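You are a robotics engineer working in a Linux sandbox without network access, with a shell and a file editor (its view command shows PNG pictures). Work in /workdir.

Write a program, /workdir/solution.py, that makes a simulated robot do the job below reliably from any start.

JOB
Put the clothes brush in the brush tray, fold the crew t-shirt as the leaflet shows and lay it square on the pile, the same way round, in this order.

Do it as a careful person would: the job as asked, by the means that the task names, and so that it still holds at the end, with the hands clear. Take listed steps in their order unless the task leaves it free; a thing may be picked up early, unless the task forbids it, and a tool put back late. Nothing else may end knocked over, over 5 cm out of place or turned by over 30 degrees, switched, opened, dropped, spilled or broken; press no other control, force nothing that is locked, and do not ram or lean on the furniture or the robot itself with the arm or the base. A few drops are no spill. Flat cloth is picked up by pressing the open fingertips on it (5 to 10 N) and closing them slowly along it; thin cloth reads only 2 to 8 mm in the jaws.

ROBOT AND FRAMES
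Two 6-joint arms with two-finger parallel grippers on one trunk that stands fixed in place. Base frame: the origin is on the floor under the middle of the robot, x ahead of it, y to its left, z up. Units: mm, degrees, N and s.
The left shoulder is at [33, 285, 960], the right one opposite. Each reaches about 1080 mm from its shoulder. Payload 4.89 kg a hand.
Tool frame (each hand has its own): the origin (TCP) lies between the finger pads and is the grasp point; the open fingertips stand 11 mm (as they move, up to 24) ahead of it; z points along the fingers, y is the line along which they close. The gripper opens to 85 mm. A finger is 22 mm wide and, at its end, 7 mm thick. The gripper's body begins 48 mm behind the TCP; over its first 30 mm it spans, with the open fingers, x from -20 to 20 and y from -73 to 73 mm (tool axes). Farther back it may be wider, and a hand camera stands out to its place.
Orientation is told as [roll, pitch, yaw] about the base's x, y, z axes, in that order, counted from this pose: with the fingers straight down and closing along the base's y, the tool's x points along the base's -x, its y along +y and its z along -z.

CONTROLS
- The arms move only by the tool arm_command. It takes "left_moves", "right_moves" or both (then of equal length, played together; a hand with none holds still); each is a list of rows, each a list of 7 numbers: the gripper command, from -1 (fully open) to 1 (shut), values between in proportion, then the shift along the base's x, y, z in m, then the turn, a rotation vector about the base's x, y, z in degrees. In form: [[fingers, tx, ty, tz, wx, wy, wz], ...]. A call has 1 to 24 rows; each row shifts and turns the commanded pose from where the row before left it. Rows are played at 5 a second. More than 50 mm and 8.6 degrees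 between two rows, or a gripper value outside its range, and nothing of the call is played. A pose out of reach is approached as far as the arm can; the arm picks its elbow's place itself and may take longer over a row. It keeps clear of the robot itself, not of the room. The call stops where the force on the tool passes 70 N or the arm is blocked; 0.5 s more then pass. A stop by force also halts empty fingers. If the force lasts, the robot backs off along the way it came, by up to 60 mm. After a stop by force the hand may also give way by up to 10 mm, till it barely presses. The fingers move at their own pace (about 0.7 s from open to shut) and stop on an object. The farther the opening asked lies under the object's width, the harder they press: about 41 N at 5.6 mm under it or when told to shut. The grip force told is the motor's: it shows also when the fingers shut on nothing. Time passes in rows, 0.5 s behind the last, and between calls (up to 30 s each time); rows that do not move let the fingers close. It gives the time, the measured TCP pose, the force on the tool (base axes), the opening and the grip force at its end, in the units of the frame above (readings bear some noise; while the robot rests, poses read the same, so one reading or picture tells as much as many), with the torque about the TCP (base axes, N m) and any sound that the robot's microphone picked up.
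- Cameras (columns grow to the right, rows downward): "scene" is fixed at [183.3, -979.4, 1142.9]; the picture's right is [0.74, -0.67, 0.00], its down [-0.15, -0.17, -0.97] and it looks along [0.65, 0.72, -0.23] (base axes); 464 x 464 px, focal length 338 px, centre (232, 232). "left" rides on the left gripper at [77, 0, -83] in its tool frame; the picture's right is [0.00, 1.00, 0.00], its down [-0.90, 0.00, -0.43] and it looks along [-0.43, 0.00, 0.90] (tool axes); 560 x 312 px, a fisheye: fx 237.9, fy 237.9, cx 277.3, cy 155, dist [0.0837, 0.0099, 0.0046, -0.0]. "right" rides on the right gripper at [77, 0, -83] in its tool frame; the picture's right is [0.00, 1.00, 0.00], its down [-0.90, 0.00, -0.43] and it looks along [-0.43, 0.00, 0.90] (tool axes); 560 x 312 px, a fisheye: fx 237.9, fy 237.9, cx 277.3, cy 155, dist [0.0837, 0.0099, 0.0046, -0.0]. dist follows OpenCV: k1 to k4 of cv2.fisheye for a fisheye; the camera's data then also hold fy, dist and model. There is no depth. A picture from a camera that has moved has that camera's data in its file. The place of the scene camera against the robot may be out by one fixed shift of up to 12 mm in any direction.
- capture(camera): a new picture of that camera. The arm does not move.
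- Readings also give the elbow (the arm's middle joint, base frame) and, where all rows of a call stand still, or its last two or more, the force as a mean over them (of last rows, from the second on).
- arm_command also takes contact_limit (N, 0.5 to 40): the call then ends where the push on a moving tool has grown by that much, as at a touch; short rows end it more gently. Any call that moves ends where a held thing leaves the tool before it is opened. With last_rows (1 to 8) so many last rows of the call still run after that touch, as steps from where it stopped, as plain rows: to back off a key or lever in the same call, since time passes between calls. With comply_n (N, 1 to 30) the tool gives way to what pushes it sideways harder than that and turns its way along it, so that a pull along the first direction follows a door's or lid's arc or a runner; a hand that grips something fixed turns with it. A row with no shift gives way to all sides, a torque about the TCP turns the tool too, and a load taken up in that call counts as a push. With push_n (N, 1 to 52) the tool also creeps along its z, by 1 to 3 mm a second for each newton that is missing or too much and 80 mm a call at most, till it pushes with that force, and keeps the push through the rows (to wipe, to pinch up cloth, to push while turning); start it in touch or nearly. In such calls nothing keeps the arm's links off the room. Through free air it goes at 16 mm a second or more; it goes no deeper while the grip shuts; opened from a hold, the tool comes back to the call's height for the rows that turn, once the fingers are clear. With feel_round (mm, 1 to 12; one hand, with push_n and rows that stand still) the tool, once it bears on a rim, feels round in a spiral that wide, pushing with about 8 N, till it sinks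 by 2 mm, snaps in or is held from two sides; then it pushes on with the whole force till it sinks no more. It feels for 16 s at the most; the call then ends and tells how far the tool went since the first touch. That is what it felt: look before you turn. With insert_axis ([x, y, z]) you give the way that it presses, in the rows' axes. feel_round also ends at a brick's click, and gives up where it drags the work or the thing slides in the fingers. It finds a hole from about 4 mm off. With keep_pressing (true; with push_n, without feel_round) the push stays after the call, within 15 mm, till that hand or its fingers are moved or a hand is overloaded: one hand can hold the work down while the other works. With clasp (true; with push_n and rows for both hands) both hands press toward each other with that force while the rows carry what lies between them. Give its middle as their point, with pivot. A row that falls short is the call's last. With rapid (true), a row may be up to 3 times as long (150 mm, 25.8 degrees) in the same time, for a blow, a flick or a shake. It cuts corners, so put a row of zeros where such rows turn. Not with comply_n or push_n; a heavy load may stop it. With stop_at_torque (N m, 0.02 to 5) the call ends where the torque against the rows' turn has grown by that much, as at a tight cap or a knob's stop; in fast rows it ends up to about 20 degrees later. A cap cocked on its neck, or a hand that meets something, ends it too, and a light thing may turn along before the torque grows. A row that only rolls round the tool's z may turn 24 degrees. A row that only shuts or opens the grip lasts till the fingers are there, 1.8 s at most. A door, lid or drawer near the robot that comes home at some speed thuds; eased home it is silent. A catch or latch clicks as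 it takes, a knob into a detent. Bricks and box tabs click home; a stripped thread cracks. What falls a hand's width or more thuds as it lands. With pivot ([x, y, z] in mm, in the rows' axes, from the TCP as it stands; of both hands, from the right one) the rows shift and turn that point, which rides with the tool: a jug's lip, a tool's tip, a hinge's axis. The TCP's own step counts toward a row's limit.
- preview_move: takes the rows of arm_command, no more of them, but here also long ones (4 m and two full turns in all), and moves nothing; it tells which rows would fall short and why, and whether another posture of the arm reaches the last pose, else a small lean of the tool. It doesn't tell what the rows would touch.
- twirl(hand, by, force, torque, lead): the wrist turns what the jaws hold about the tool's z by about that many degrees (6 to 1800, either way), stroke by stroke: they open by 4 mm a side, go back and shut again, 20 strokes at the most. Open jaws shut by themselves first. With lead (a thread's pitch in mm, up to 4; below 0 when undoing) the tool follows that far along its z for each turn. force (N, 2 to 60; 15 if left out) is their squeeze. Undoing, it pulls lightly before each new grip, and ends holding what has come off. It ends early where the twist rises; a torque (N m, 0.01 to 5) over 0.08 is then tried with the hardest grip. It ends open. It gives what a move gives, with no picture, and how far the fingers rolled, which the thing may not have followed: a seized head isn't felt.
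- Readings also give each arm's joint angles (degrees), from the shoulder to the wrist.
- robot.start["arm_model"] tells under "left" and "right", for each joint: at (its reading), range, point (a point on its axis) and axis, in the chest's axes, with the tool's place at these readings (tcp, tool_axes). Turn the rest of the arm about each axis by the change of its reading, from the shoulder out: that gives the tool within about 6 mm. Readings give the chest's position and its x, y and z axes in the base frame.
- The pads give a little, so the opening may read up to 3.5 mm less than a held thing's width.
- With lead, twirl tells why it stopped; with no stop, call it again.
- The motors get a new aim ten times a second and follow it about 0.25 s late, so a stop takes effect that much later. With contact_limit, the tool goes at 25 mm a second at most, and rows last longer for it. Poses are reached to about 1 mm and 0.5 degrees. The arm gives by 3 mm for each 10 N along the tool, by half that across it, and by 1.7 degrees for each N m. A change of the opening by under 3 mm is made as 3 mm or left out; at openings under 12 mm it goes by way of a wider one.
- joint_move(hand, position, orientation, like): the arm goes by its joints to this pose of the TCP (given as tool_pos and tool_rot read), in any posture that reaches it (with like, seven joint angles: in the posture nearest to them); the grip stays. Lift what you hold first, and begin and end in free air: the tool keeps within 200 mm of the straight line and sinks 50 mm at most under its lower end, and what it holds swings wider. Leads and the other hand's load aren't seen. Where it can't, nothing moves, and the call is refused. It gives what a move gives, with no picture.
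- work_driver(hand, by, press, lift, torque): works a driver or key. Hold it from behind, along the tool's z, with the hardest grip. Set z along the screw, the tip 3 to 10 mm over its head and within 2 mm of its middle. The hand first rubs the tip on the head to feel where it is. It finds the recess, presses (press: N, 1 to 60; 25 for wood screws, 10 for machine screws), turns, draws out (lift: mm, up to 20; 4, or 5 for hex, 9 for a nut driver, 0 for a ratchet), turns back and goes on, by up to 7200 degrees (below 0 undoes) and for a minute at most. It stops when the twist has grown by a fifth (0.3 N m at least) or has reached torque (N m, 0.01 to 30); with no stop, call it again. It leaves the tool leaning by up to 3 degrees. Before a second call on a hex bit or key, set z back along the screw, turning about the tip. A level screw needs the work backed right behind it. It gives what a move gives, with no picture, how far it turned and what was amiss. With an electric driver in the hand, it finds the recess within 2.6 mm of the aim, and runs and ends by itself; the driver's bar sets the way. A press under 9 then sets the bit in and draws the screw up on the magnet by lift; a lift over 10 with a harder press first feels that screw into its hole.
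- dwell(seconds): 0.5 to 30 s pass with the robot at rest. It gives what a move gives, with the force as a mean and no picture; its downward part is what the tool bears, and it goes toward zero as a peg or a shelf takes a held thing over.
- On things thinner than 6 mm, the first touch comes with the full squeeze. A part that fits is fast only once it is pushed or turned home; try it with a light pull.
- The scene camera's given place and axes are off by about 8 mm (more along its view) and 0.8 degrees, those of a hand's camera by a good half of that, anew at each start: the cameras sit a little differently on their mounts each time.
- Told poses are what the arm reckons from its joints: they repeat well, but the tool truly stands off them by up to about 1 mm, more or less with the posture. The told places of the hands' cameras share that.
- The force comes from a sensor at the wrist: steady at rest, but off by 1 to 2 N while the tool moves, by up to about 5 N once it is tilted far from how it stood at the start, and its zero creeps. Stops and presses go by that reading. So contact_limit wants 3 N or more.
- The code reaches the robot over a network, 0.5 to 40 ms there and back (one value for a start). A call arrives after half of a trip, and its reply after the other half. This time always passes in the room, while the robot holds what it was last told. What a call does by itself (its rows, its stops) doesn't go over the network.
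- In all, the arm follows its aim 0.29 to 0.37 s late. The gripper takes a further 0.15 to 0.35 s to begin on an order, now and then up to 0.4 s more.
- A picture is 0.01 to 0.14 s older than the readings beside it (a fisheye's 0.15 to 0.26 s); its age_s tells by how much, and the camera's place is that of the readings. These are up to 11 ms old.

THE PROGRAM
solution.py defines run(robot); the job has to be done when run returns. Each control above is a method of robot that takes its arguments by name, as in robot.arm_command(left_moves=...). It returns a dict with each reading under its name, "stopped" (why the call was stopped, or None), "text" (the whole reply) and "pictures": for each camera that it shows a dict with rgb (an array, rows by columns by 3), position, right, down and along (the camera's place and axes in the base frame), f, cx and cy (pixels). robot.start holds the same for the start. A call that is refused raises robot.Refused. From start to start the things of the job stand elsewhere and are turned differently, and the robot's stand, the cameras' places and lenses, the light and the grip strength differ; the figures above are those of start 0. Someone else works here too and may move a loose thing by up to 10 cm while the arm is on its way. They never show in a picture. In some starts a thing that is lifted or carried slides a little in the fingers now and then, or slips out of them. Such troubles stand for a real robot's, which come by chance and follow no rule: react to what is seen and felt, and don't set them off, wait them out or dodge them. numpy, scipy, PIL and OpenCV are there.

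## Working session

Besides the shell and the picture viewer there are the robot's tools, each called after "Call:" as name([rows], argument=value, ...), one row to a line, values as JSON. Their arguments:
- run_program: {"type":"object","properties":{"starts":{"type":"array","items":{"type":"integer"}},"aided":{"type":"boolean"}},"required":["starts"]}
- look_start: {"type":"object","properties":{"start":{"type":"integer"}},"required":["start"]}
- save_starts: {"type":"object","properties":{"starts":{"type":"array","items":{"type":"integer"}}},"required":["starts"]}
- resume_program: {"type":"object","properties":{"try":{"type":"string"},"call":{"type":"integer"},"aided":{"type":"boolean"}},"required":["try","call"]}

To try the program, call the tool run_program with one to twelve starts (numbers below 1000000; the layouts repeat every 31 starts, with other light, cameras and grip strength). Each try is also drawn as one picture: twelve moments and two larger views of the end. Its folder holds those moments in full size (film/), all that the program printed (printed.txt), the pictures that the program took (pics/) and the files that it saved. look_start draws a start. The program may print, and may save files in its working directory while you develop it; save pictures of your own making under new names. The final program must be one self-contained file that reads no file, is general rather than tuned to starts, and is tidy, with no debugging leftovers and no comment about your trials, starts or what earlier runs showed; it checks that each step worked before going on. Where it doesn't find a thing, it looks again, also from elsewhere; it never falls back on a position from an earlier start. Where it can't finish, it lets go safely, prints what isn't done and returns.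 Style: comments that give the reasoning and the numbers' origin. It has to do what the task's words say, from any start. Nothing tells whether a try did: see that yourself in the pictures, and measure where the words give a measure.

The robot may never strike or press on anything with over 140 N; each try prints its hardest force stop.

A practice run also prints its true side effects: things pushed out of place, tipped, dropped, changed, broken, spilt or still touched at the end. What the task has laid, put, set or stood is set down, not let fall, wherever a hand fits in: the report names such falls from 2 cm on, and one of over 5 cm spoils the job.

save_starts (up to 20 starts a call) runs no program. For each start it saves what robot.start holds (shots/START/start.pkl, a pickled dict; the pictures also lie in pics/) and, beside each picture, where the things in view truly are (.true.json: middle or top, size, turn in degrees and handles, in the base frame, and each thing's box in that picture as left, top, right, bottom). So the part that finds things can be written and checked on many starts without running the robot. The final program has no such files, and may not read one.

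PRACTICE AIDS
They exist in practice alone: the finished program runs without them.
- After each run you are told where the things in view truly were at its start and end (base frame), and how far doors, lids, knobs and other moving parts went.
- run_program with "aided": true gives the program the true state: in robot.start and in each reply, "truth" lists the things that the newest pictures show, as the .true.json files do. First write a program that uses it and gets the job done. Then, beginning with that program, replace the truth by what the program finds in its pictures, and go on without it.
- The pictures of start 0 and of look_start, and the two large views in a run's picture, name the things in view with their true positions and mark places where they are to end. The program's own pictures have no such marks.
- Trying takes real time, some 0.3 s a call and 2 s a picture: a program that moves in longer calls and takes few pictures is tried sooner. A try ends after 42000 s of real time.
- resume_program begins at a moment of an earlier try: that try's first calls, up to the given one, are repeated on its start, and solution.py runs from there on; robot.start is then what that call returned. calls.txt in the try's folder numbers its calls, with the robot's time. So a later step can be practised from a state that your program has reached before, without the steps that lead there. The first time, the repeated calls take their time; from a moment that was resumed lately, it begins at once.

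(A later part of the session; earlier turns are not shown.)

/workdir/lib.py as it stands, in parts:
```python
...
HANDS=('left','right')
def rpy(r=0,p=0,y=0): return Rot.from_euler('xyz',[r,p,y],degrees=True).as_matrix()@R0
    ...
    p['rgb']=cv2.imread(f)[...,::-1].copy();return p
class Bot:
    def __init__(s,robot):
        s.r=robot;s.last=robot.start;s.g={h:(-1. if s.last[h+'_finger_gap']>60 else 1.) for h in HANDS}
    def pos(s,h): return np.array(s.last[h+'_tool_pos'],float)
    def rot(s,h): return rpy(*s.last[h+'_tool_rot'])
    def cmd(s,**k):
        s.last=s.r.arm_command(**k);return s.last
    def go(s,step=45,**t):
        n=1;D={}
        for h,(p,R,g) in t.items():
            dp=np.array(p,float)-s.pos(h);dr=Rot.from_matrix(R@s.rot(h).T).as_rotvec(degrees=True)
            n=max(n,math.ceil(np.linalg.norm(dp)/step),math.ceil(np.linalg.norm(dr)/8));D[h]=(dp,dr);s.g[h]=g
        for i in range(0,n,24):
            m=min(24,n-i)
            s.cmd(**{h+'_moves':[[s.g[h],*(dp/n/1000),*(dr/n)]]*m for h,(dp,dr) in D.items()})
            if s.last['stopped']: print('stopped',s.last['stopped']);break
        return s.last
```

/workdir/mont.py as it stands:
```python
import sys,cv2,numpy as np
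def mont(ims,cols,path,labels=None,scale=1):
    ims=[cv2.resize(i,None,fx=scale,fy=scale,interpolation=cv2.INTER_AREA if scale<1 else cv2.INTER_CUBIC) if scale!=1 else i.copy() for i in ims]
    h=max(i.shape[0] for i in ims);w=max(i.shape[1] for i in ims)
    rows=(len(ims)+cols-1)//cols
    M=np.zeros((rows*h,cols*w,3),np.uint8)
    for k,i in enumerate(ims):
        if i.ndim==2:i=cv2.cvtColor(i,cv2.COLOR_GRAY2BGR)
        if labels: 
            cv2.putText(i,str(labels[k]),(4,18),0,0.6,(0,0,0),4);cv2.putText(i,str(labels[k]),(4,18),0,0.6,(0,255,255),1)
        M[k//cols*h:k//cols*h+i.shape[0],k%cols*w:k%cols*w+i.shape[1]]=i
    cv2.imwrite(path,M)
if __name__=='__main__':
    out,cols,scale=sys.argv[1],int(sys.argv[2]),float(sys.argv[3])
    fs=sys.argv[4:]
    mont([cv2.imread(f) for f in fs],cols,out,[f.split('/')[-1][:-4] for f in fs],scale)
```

View /workdir/v/a.png

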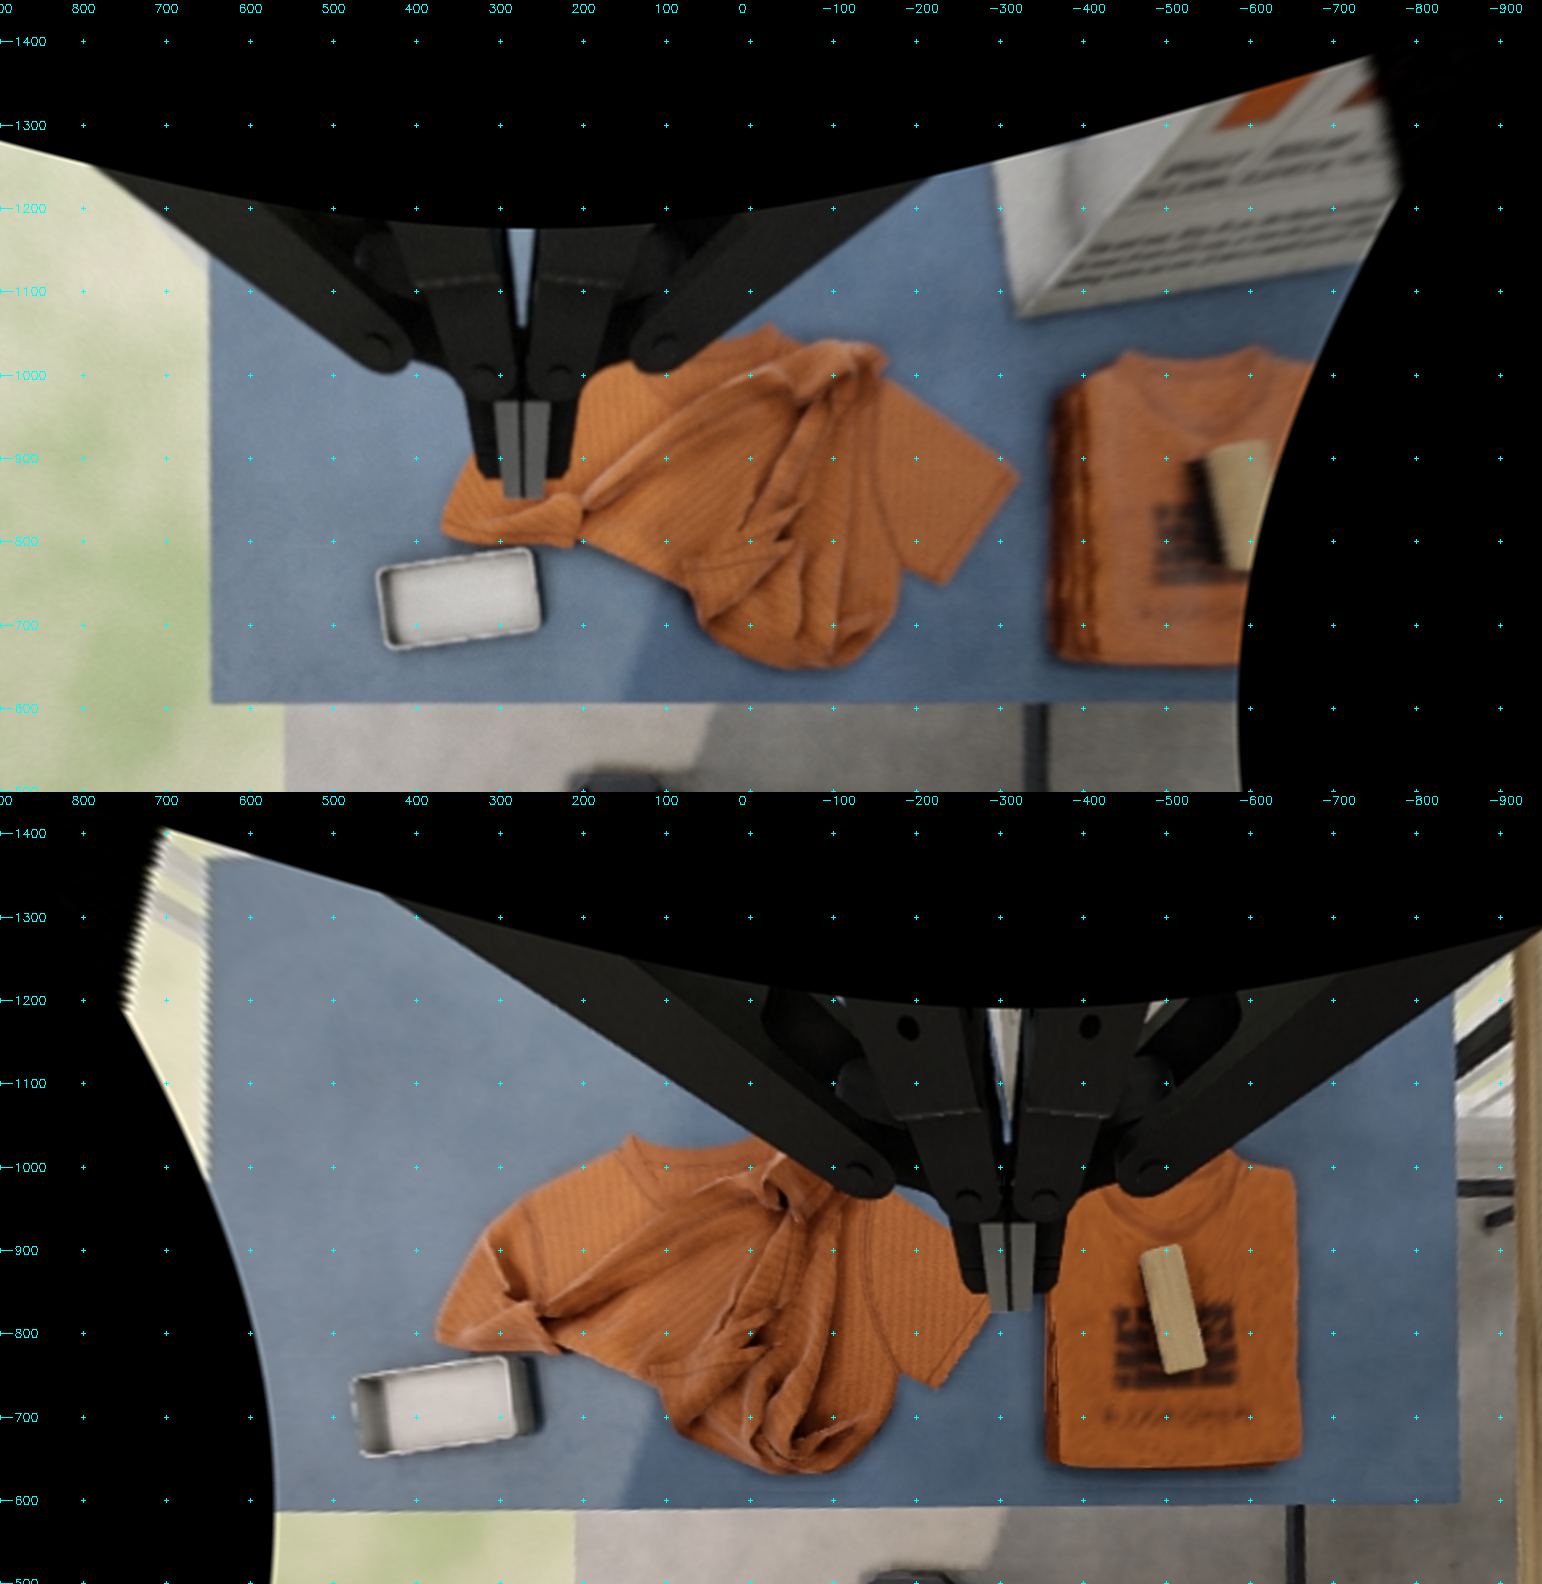

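View /workdir/v/b.png

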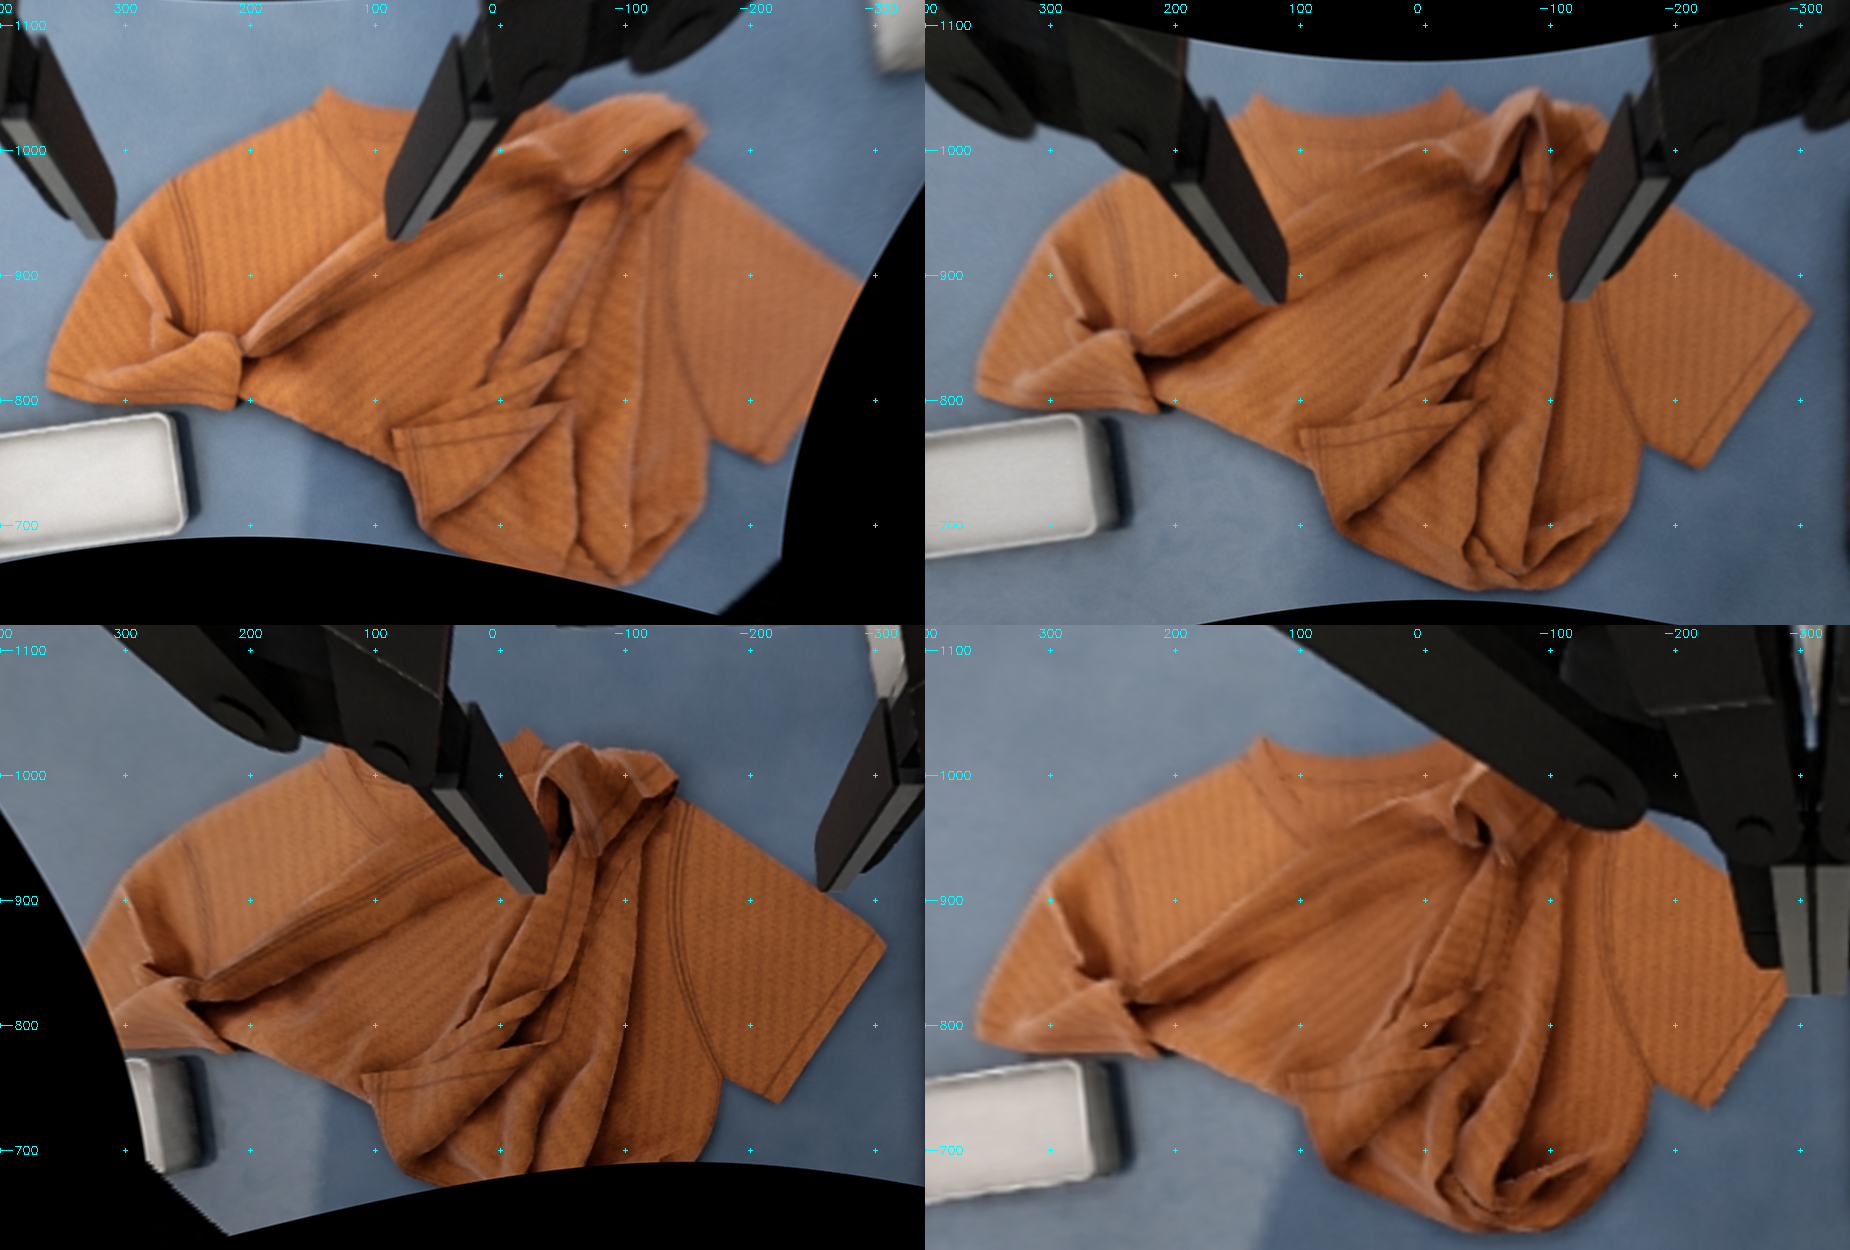

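```bash
cd /workdir; python3 - <<'E'
s=open('lib.py').read()
s=s[:s.index('class Bot:')]
s+='''
BASE={'left':np.array([60.,420,960]),'right':np.array([60.,-420,960])}
def stretch(h,p,R):
    "shoulder to wrist-1 distance (817 at most)"
    w=np.asarray(p,float)-242*R[:,2]-BASE[h];r=np.hypot(w[0],w[1])
    a=math.atan2(w[1],w[0])+(1 if h=='left' else -1)*math.asin(134/r)
    n=np.array([-math.sin(a),math.cos(a),0]);k=np.cross(R[:,2],n);k/=np.linalg.norm(k)
    v=w-n*(w@n)-100*k
    return np.linalg.norm(v)
def tool(yaw=0,tilt=0,toward=0):
    "fingers down, closing along y turned by yaw; then the tips are swung by tilt toward the heading"
    t=math.radians(toward)
    return Rot.from_rotvec(np.array([math.sin(t),-math.cos(t),0])*tilt,degrees=True).as_matrix()@rpy(0,0,yaw)
def G(gap): return float(np.clip(1-2*gap/85,-1,1))
class Bot:
    def __init__(s,robot):
        s.r=robot;s.last=robot.start;s.g={h:(-1. if s.last[h+'_finger_gap']>60 else 1. if s.last[h+'_gripper_force']>10 else G(s.last[h+'_finger_gap'])) for h in HANDS};s.t0=time.time()
    def pos(s,h): return np.array(s.last[h+'_tool_pos'],float)
    def rot(s,h): return rpy(*s.last[h+'_tool_rot'])
    def force(s,h): return np.array(s.last[h+'_ft_force'],float)
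    def cmd(s,**k):
        s.last=s.r.arm_command(**k)
        if 'out of reach' in s.last['text']: print([l for l in s.last['text'].split('\\n') if 'out of reach' in l])
        return s.last
    def rep(s,m=''):
        l=s.last
        print(f"{m} t={l['t']} real={time.time()-s.t0:.0f}",*[f"{h[0]}:{l[h+'_tool_pos']} F{l[h+'_ft_force']} gap {l[h+'_finger_gap']}/{l[h+'_gripper_force']}" for h in HANDS],l['stopped'] or '',flush=True)
    def snap(s,*cams):
        for c in cams or ('scene',):
            r=s.r.capture(camera=c)
        for t in r.get('truth',[]) if isinstance(r.get('truth'),list) else r.get('truth',{}).get('things',[]):
            if 'own_corners' in t: print('   truth',t['own_corners'],t['neck'],t['lies_open'],t['top_z'])
        return r['pictures'][c]
    def path(s,ways,step=45,turn=8,**kw):
        "ways: list of dict hand->(p,R,g) (any may be None); optional key step"
        hs=[h for h in HANDS if any(h in w for w in ways)]
        cur={h:(s.pos(h),s.rot(h)) for h in hs};rows={h:[] for h in hs}
        for w in ways:
            n=w.get('n',1);D={}
            for h in hs:
                p,R,g=w.get(h,(None,None,None))
                p=cur[h][0] if p is None else np.array(p,float);R=cur[h][1] if R is None else R
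                dp=p-cur[h][0];dr=Rot.from_matrix(R@cur[h][1].T).as_rotvec(degrees=True)
                n=max(n,math.ceil(np.linalg.norm(dp)/w.get('step',step)),math.ceil(np.linalg.norm(dr)/turn));D[h]=(dp,dr);cur[h]=(p,R)
                if g is not None: s.g[h]=g
            for h,(dp,dr) in D.items(): rows[h]+=[[s.g[h],*(dp/n/1000),*(dr/n)]]*n
        N=len(rows[hs[0]])
        for i in range(0,N,24):
            s.cmd(**{h+'_moves':rows[h][i:i+24] for h in hs},**kw)
            if s.last['stopped']: break
        return s.last
    def go(s,step=45,n=1,contact_limit=None,**t):
        return s.path([dict(t,n=n)],step,**({'contact_limit':contact_limit} if contact_limit else {}))
    def pinch(s,h,force=7,n=8):
        g0=s.g[h]
        s.cmd(**{h+'_moves':[[g0,0,0,0,0,0,0]]*3+[[g0+(1-g0)*(i+1)/n,0,0,0,0,0,0] for i in range(n)]+[[1,0,0,0,0,0,0]]*2},push_n=force);s.g[h]=1.
'''
open('lib.py','w').write(s)
E
cat > main.py <<'E'
def run(robot):
    b=Bot(robot)
    # tray: pinch the left short wall, drag; pile: nudge
    c=np.array([726,347.]);a=math.radians(8);v=np.array([-math.sin(a),math.cos(a)]);w=c+v*88
    b.go(left=([*w,820],tool(8),G(28)),right=([615,-490,830],tool(0),1));b.rep('above')
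    b.go(left=([*w,773],None,None),right=([615,-490,770],None,None),step=25);b.rep('down')
    b.go(left=(None,None,1),n=3);b.rep('shut')
    b.go(left=([w[0],640,775],None,None),step=30);b.rep('dragged')
    b.go(left=(None,None,G(28)),n=3)
    b.go(right=([660,-490,770],None,None),step=5,contact_limit=15);b.rep('pile')
    b.go(right=([615,-490,830],None,None),left=([w[0],640,860],None,None))
    b.snap()
    b.go(left=([765,65,850],tool(0),G(40)),right=([880,-280,800],tool(0),G(40)));b.rep()
    b.snap('left','right')
    b.go(right=([880,-280,755],None,None),step=5,contact_limit=4);b.rep('touch')
    b.pinch('right');b.rep('pinched')
    b.go(left=([765,65,778],None,None),step=10,contact_limit=4);b.rep('touch')
    b.go(left=(None,None,1),n=4);b.rep('pinched')
    b.snap('left','right')
    b.go(left=([765,65,900],None,None),right=([860,-280,900],None,None),step=25);b.rep('lift')
    b.snap('left','right','scene')
    b.go(left=([650,280,1150],None,None),right=([650,-300,1150],None,None),step=30);b.rep('lift')
    b.snap('scene')
    b.go(left=([480,300,1150],None,None),right=([480,-300,1150],None,None),step=30);b.rep('lift')
    b.snap('left','right','scene')
E
cat lib.py main.py > solution.py
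```

```text
(no output)
```

Call:
run_program(starts=[0], aided=true)

```text
start 0: the simulator could not run this start; take another
```

```bash
cd /workdir; ls runs; ls -la runs/005*; cat runs/005*/printed.txt runs/005*/calls.txt
```

```text
002_start1
004_start0
005_start0
total 28
drwxr-xr-x 4 agent agent 4096 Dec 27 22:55 .
drwxr-xr-x 5 agent agent 4096 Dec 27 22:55 ..
drwxr-xr-x 2 agent agent 4096 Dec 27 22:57 .link
drwxr-xr-x 2 agent agent 4096 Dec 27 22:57 pics
-rw-r--r-- 1 agent agent 1352 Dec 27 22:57 printed.txt
-rw-r--r-- 1 agent agent 7269 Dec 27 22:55 solution.py
above t=2.4 real=5 l:[713.6, 435.3, 820.1] F[-0.2, -0.5, 0.3] gap 28.1/0.1 r:[614.5, -489.6, 829.8] F[0.2, 0.4, 0.5] gap 0.0/32.9 
down t=3.6 real=8 l:[714.0, 433.8, 772.7] F[0.0, -0.1, 0.2] gap 28.1/0.1 r:[615.1, -490.3, 770.0] F[0.2, -0.7, 0.7] gap 0.0/33.1 
shut t=5.5 real=19 l:[714.1, 433.8, 772.5] F[-0.1, -0.2, 1.0] gap 2.9/36.0 r:[615.1, -490.3, 770.1] F[0.3, -0.9, 0.8] gap 0.0/32.9 
dragged t=7.5 real=36 l:[713.2, 640.2, 775.5] F[0.1, -0.1, -1.0] gap 2.9/36.3 r:[615.2, -490.1, 770.1] F[0.6, 0.1, 0.6] gap 0.0/33.1 
pile t=11.5 real=51 l:[713.3, 640.0, 775.6] F[-0.2, -0.1, -0.2] gap 28.1/0.0 r:[659.6, -490.0, 772.4] F[-4.5, 0.3, 6.7] gap 0.0/31.1 
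   truth [[927.0, -86.0, 775.0], [772.0, 81.0, 765.0], [892.0, -300.0, 741.0], [832.0, 367.0, 741.0]] [1032.0, 58.0, 742.0] 0.5 811.0
 t=16.1 real=64 l:[764.6, 65.6, 850.6] F[-0.1, 0.0, -0.6] gap 40.0/0.1 r:[879.9, -280.4, 801.3] F[0.1, -0.5, 0.1] gap 40.0/0.0 
   truth [[927.0, -86.0, 775.0], [772.0, 81.0, 765.0], [892.0, -300.0, 741.0], [832.0, 367.0, 741.0]] [1032.0, 58.0, 742.0] 0.5 811.0
touch t=18.7 real=93 l:[764.5, 65.5, 850.8] F[0.2, -0.1, -0.2] gap 40.0/0.1 r:[879.9, -280.4, 765.0] F[0.9, -0.2, 1.6] gap 40.0/0.2 stopped in row 10 (right hand): the force on the tool changed by as much as was asked; the commanded pose now lies on the row's line, as far along as the tool gotcat: 'runs/005*/calls.txt': No such file or directory
```

```bash
cd /workdir; ls -la --time-style=full-iso runs/005_start0/pics runs/005_start0/printed.txt; python3 mont.py v/a.png 3 1 $(ls runs/005_start0/pics/*.png | grep -v 000_)
```

```text
-rw-r--r-- 1 agent agent 1352 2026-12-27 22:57:27.269504653 +0000 runs/005_start0/printed.txt

runs/005_start0/pics:
total 1592
drwxr-xr-x 2 agent agent   4096 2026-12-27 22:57:00.348902238 +0000 .
drwxr-xr-x 4 agent agent   4096 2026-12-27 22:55:53.601204052 +0000 ..
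-rw-r--r-- 1 agent agent    266 1970-01-01 00:00:00.000000000 +0000 000_left.json
-rw-r--r-- 1 agent agent 225369 1970-01-01 00:00:00.000000000 +0000 000_left.png
-rw-r--r-- 1 agent agent    268 1970-01-01 00:00:00.000000000 +0000 000_right.json
-rw-r--r-- 1 agent agent 216296 1970-01-01 00:00:00.000000000 +0000 000_right.png
-rw-r--r-- 1 agent agent    197 1970-01-01 00:00:00.000000000 +0000 000_scene.json
-rw-r--r-- 1 agent agent 345013 1970-01-01 00:00:00.000000000 +0000 000_scene.png
-rw-r--r-- 1 agent agent    197 1970-01-01 00:00:00.000000000 +0000 010_scene.json
-rw-r--r-- 1 agent agent 343921 1970-01-01 00:00:00.000000000 +0000 010_scene.png
-rw-r--r-- 1 agent agent    264 1970-01-01 00:00:00.000000000 +0000 012_left.json
-rw-r--r-- 1 agent agent 230966 1970-01-01 00:00:00.000000000 +0000 012_left.png
-rw-r--r-- 1 agent agent    266 1970-01-01 00:00:00.000000000 +0000 013_right.json
-rw-r--r-- 1 agent agent 222592 1970-01-01 00:00:00.000000000 +0000 013_right.png
```

View /workdir/v/a.png

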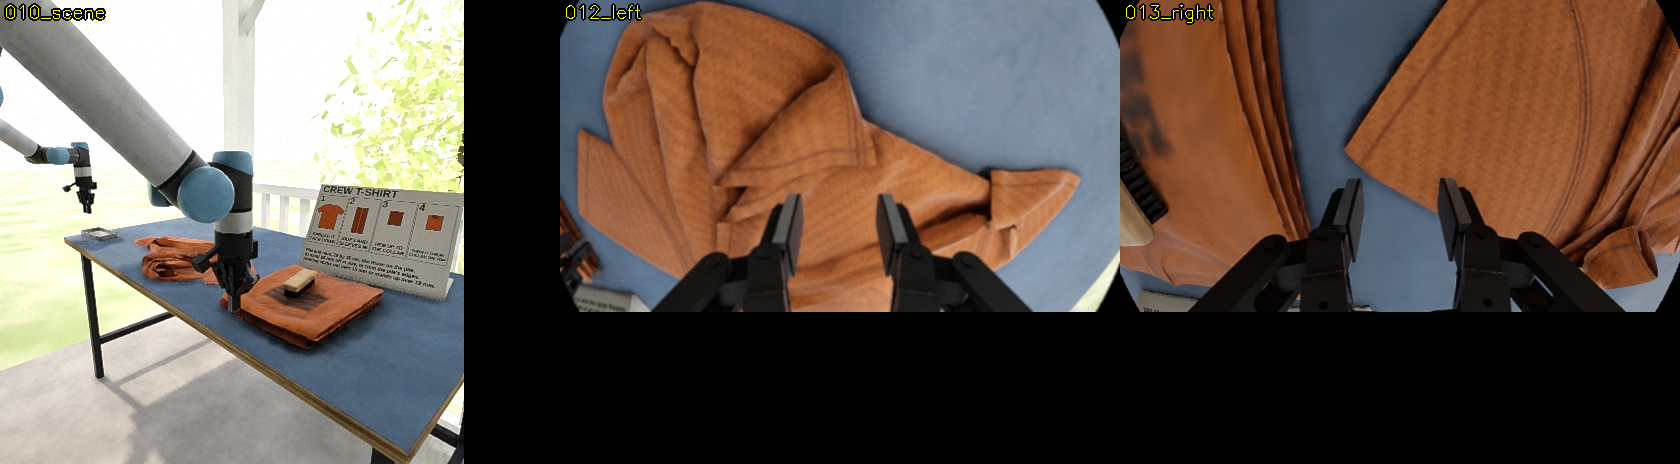

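```bash
cd /workdir; cat > main.py <<'E'
def run(robot):
    b=Bot(robot)
    c=np.array([726,347.]);a=math.radians(8);v=np.array([-math.sin(a),math.cos(a)]);w=c+v*88
    b.go(left=([*w,820],tool(8),G(28)));b.rep('above')
    b.go(left=([*w,773],None,None),step=25);b.rep('down')
    b.go(left=(None,None,1),n=3);b.rep('shut')
    b.go(left=([w[0],640,775],None,None),step=30);b.rep('dragged')
    b.go(left=(None,None,G(28)),n=3)
    b.go(left=([w[0],640,860],None,None))
    b.go(left=([765,65,850],tool(0),G(40)),right=([880,-275,780],tool(0),G(40)));b.rep()
    b.go(right=([880,-275,755],None,None),step=5,contact_limit=4);b.rep('touch')
    b.go(right=(b.pos('right')-[0,0,1.5],None,None));b.rep('press')
    for g in (30,20,10,0):
        b.go(right=(None,None,G(g)));b.rep('closing')
    b.snap('right')
    b.go(right=([880,-275,800],None,None),step=15);b.rep('lift')
    b.snap('right','scene')
E
cat lib.py main.py > solution.py
```

```text
(no output)
```

Call:
run_program(starts=[31], aided=true)

```text
start 31: the program ran to its end; ended at 27 s after 17 calls; force stops 0; side effects: crew tee is still touched; picture: runs/006_start31/film.png
truly, at the start (base frame, mm): clothes brush middle [821.0, -484.0, 796.0], turned -78.0 degrees; crew tray top [726.0, 347.0, 744.0], turned 8.0 degrees; orange crew t-shirt middle [845.0, 15.0, 749.0], its own corners (two of the hem, then the upper outer ends) [[927.0, -86.0, 775.0], [772.0, 81.0, 765.0], [892.0, -300.0, 741.0], [832.0, 367.0, 741.0]], the middle of its top edge [1032.0, 58.0, 742.0], 50% lying open; brush tray middle [726.0, 347.0, 751.0], turned 8.0 degrees
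truly, at the end (base frame, mm): clothes brush middle [821.0, -484.0, 796.0], turned -78.0 degrees; crew tray top [726.0, 552.0, 744.0], turned 8.0 degrees; orange crew t-shirt middle [845.0, 7.0, 750.0], its own corners (two of the hem, then the upper outer ends) [[923.0, -96.0, 775.0], [770.0, 74.0, 766.0], [888.0, -281.0, 765.0], [840.0, 364.0, 741.0]], the middle of its top edge [1028.0, 47.0, 742.0], 49% lying open; folded crew t-shirt middle [838.0, -491.0, 749.0], turned -91.0 degrees; folded crew t-shirt middle [833.0, -496.0, 769.0], turned -88.0 degrees; shirt leaflet middle [1187.0, -507.0, 873.0], turned -81.0 degrees
above t=1.7 real=4 l:[713.7, 434.4, 820.7] F[0.0, -0.1, 0.7] gap 27.6/0.1 r:[521.0, -205.8, 1095.1] F[-0.2, 0.9, 0.0] gap 85.1/0.1 
down t=2.8 real=7 l:[713.7, 434.7, 772.6] F[0.1, -0.2, 0.2] gap 27.6/0.0 r:[520.9, -205.9, 1095.1] F[-0.5, 0.8, 0.2] gap 85.1/0.0 
shut t=4.7 real=26 l:[713.6, 434.7, 772.4] F[0.0, -0.3, 0.3] gap 2.8/28.7 r:[520.9, -205.8, 1095.1] F[-0.4, 0.9, -0.2] gap 85.1/0.0 
dragged t=6.8 real=58 l:[713.7, 639.4, 775.6] F[0.3, 0.4, -1.0] gap 2.8/29.0 r:[521.0, -205.6, 1095.0] F[0.1, 1.0, -0.1] gap 85.1/0.1 
 t=12.8 real=73 l:[764.9, 64.9, 850.8] F[0.0, 0.1, 0.1] gap 40.0/0.1 r:[879.5, -274.2, 780.8] F[-0.5, 0.9, -0.5] gap 40.5/0.0 
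touch t=14.6 real=127 l:[764.7, 64.9, 850.8] F[-0.1, 0.1, -0.2] gap 40.0/0.1 r:[880.3, -274.8, 764.4] F[-0.1, 0.3, 2.2] gap 40.5/0.2 stopped in row 6 (right hand): the force on the tool changed by as much as was asked; the commanded pose now lies on the row's line, as far along as the tool got
press t=15.4 real=171 l:[764.7, 64.9, 850.9] F[-0.4, 0.1, -0.1] gap 40.0/0.0 r:[880.4, -274.8, 764.2] F[-0.6, -0.1, 3.6] gap 40.5/0.5 
closing t=16.7 real=241 l:[764.6, 65.0, 850.9] F[-0.2, 0.0, 0.0] gap 40.0/0.1 r:[880.5, -274.4, 765.3] F[-0.2, 1.5, 5.7] gap 28.8/0.8 
closing t=18.2 real=319 l:[764.6, 64.9, 850.9] F[-0.2, 0.3, -0.1] gap 40.0/0.1 r:[880.4, -274.4, 765.8] F[0.0, 2.3, 6.2] gap 19.1/1.6 
closing t=19.9 real=380 l:[764.6, 64.9, 850.9] F[-0.2, 0.1, -0.3] gap 40.0/0.1 r:[880.7, -273.8, 766.0] F[-0.9, 1.7, 6.1] gap 9.2/1.3 
closing t=25.6 real=537 l:[764.6, 65.0, 850.9] F[-0.1, 0.2, -0.3] gap 40.0/0.1 r:[880.6, -273.9, 766.0] F[-0.6, 1.7, 5.5] gap 2.3/13.0 
   truth [[923.0, -96.0, 775.0], [770.0, 74.0, 766.0], [891.0, -278.0, 741.0], [840.0, 364.0, 741.0]] [1028.0, 47.0, 742.0] 0.49 811.0
lift t=26.9 real=607 l:[764.7, 64.9, 850.8] F[-0.3, 0.1, 0.0] gap 40.0/0.2 r:[879.5, -275.6, 795.9] F[0.1, 1.2, -0.4] gap 2.3/12.7 
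   truth [[923.0, -96.0, 775.0], [770.0, 74.0, 766.0], [888.0, -281.0, 765.0], [840.0, 364.0, 741.0]] [1028.0, 47.0, 742.0] 0.49 811.0
```

```bash
cd /workdir; cat runs/006_start31/calls.txt | tr '\n' ';'; python3 mont.py v/a.png 3 1.15 $(ls runs/006_start31/pics/*.png | grep -v 000_)
```

```text
1 1.7 s arm_command;2 2.8 s arm_command;3 4.7 s arm_command;4 6.8 s arm_command;5 8.4 s arm_command;6 9.5 s arm_command;7 12.8 s arm_command;8 14.6 s arm_command;9 15.4 s arm_command;10 16.7 s arm_command;11 18.2 s arm_command;12 19.9 s arm_command;13 25.6 s arm_command;14 25.6 s capture;15 26.9 s arm_command;16 26.9 s capture;17 26.9 s capture;
```

View /workdir/v/a.png

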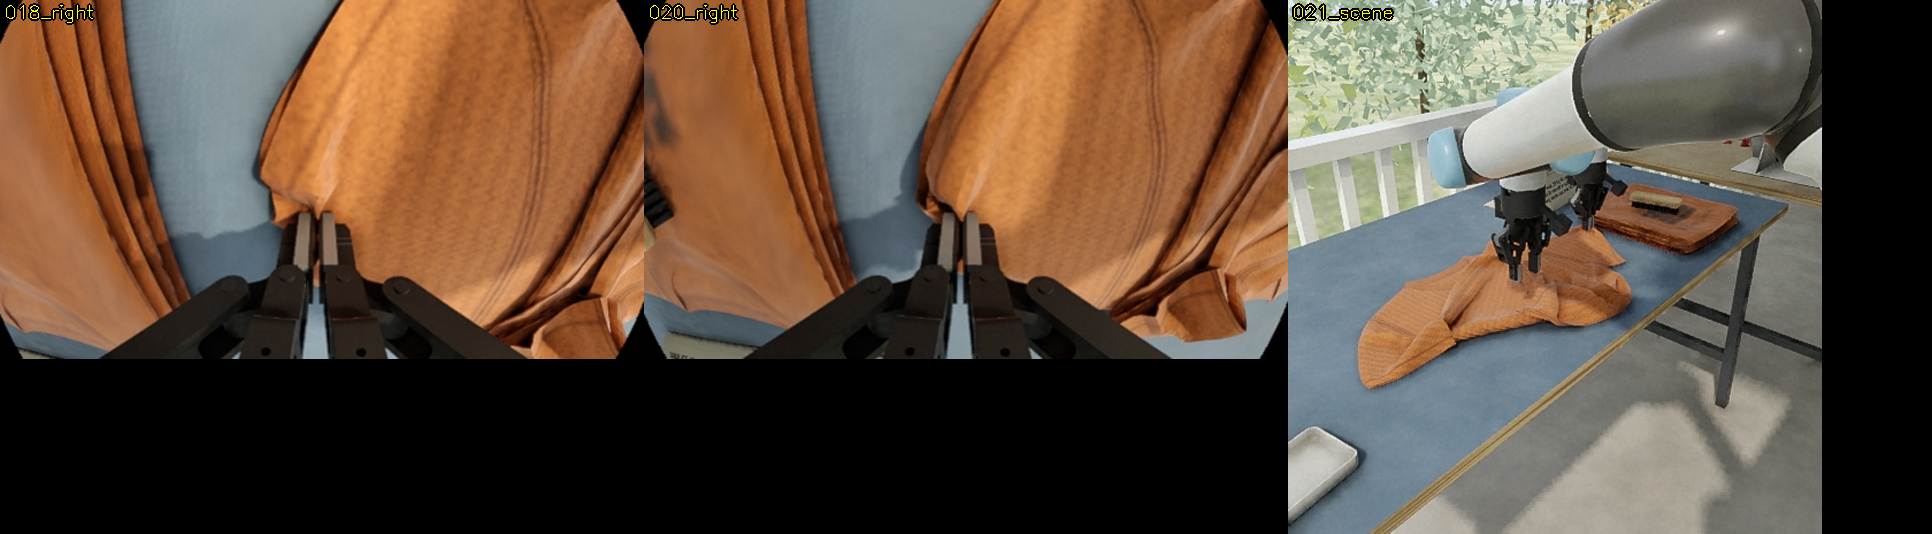

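```bash
cd /workdir; python3 - <<'E'
s=open('lib.py').read()
s=s.replace("for i in range(0,N,24):","M=kw.pop('most',14)\n        for i in range(0,N,M):").replace("rows[h][i:i+24]","rows[h][i:i+M]")
s=s.replace("real={time.time()-s.t0:.0f}","real={time.time()-s.t0:.0f} {time.strftime('%H:%M:%S')}")
s=s[:s.index("    def pinch(")]
s+='''    def shut(s,hs,n=5):
        rows={h+'_moves':[[s.g[h]+(1-s.g[h])*(i+1)/n,0,0,0.0001*(-1)**i,0,0,0] for i in range(n)]+[[1,0,0,0.0001*(-1)**i,0,0,0] for i in range(3)] for h in hs}
        for h in hs: s.g[h]=1.
        s.cmd(**rows)
def things(r):
    t=r['truth'];t=t if isinstance(t,list) else t['things']
    return {x['name']:x for x in t}
def variant():
    import os,re
    return int(re.findall(r'start(\\d+)',os.getcwd())[-1])
'''
open('lib.py','w').write(s)
E
cat > main.py <<'E'
def run(robot):
    import os;print(os.getcwd())
    b=Bot(robot);T=things(robot.start)
    V={821:1,830:2,852:3}[int(T['clothes brush']['centre'][0])];print('variant',V)
    t=T['brush tray'];c=np.array(t['centre'][:2]);a=math.radians(t['yaw']);v=np.array([-math.sin(a),math.cos(a)]);w=c+v*88
    b.go(left=([*w,820],tool(t['yaw']),G(28)),right=([835,-720,830],tool(0),1) if V==1 else ([700,-300,950],tool(0),G(40)))
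    b.go(left=([*w,773],None,None),step=25)
    b.shut(['left'],2)
    b.go(left=([w[0],640,775],None,None),step=45);b.rep('dragged')
    b.go(left=(None,None,G(28)),n=2)
    b.go(left=([w[0],640,860],None,None))
    if V==1:
        b.go(right=([835,-670,772],None,None));b.go(right=([835,-615,772],None,None),step=5,contact_limit=25);b.rep('pile')
        b.go(right=([835,-680,860],None,None));r=robot.capture(camera='right');print(r['truth'])
        b.go(right=([835,-680,950],None,None));b.go(right=([835,-300,950],None,None))
    if V==1: L=([757,68,777],tool(0));R=([868,-290,762.5],tool(0));D=520;dz=110
    if V==2: L=([1000,200,759],tool(0,25,-10));R=([935,-85,789],tool(0,25,20));D=630;dz=0
    if V==3: L=([757,68,777],tool(0));R=([955,-165,759.5],tool(0,20,10));D=590;dz=0
    up=np.array([0,0,50])
    b.go(left=(L[0]+up+[0,60,50],L[1],G(40)),right=(R[0]+up+[0,0,50],R[1],G(40)))
    b.snap('left','right')
    if V==2:
        b.go(right=(R[0],None,None),step=30);b.shut(['right']);b.rep('R');b.snap('right')
        b.go(right=(R[0]+[-80,-60,120],None,None),left=(L[0]+up/2,None,None));b.go(left=(L[0],None,None),step=12);b.shut(['left'])
    else:
        b.go(left=(L[0]+up,None,None),right=(R[0]+up/2,None,None))
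        b.go(left=(L[0],None,None),right=(R[0],None,None),n=2);b.rep('down')
        b.shut(HANDS)
    b.rep('shut');b.snap('left','right')
    b.go(left=(L[0]+[-30,40,170],None,None),right=(R[0]+[-80,-60,190],None,None));b.rep('lift')
    b.snap('left','right','scene')
    yl,yr=(90,-90) if V!=2 else (60,-30)
    yr0=-150 if V==1 else -280
    b.go(left=([600,yr0+D-60,1150],tool(yl/2),None),right=([600,yr0+20,1150+dz],tool(yr/2),None));b.rep('up');b.snap('scene')
    b.go(left=([450,yr0+D,1150],tool(yl),None),right=([450,yr0,1150+dz],tool(yr),None),step=30);b.rep('hang');b.snap('left','right','scene')
    b.path([dict(left=([510,yr0+D,800],None,None),right=([510+dz*.3,yr0,800+dz],None,None)),
            dict(left=([640,yr0+D,800],None,None),right=([640+dz,yr0,810],None,None))]);b.rep('edge');b.snap('scene')
    b.go(left=([1040-dz,yr0+D,775],tool(yl,25),None),right=([1040,yr0,775],tool(yr,30),None),step=35);b.rep('far');b.snap('scene')
    b.go(left=(b.pos('left')+[0,0,3],None,G(45)),right=(b.pos('right')+[0,0,3],None,G(45)),n=3)
    b.go(left=([900,yr0+D,900],None,None),right=([950,yr0,900],None,None));b.rep('let go')
    b.go(left=([740,260,1130],tool(0,-15),-1),right=([740,-200,1130],tool(0,-15),-1));b.rep('look')
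    b.snap('left','right','scene')
E
cat lib.py main.py > solution.py; python3 -c "
from lib import *
for h,p,R in [('left',[1000,200,759],tool(0,25,-10)),('right',[935,-85,789],tool(0,25,20)),('right',[955,-165,759.5],tool(0,20,10)),('right',[1040,-150,775],tool(-90,30)),('left',[1040,350,775],tool(90,25)),('left',[740,260,1130],tool(0,-15)),('right',[740,-200,1130],tool(0,-15)),('left',[881.4,167.8,913],rpy(0,10,0)),('left',[762,268.3,1135.3],rpy(0,19.2,0))]: print(h,p,stretch(h,p,R))
print(tool(0,30)[:,2])
"
```

```text
left [1000, 200, 759] 762.5090758945256
right [935, -85, 789] 733.0855298634517
right [955, -165, 759.5] 743.7356484135619
right [1040, -150, 775] 803.9327978074868
left [1040, 350, 775] 779.6225540947418
left [740, 260, 1130] 780.1232397593185
right [740, -200, 1130] 792.6558304470948
left [881.4, 167.8, 913] 817.9857937700864
left [762, 268.3, 1135.3] 816.9081154353338
[ 0.5        0.        -0.8660254]
```

```bash
cd /workdir; python3 -c "import ast;ast.parse(open('solution.py').read())"; ls runs
```

```text
002_start1
004_start0
005_start0
006_start31
```

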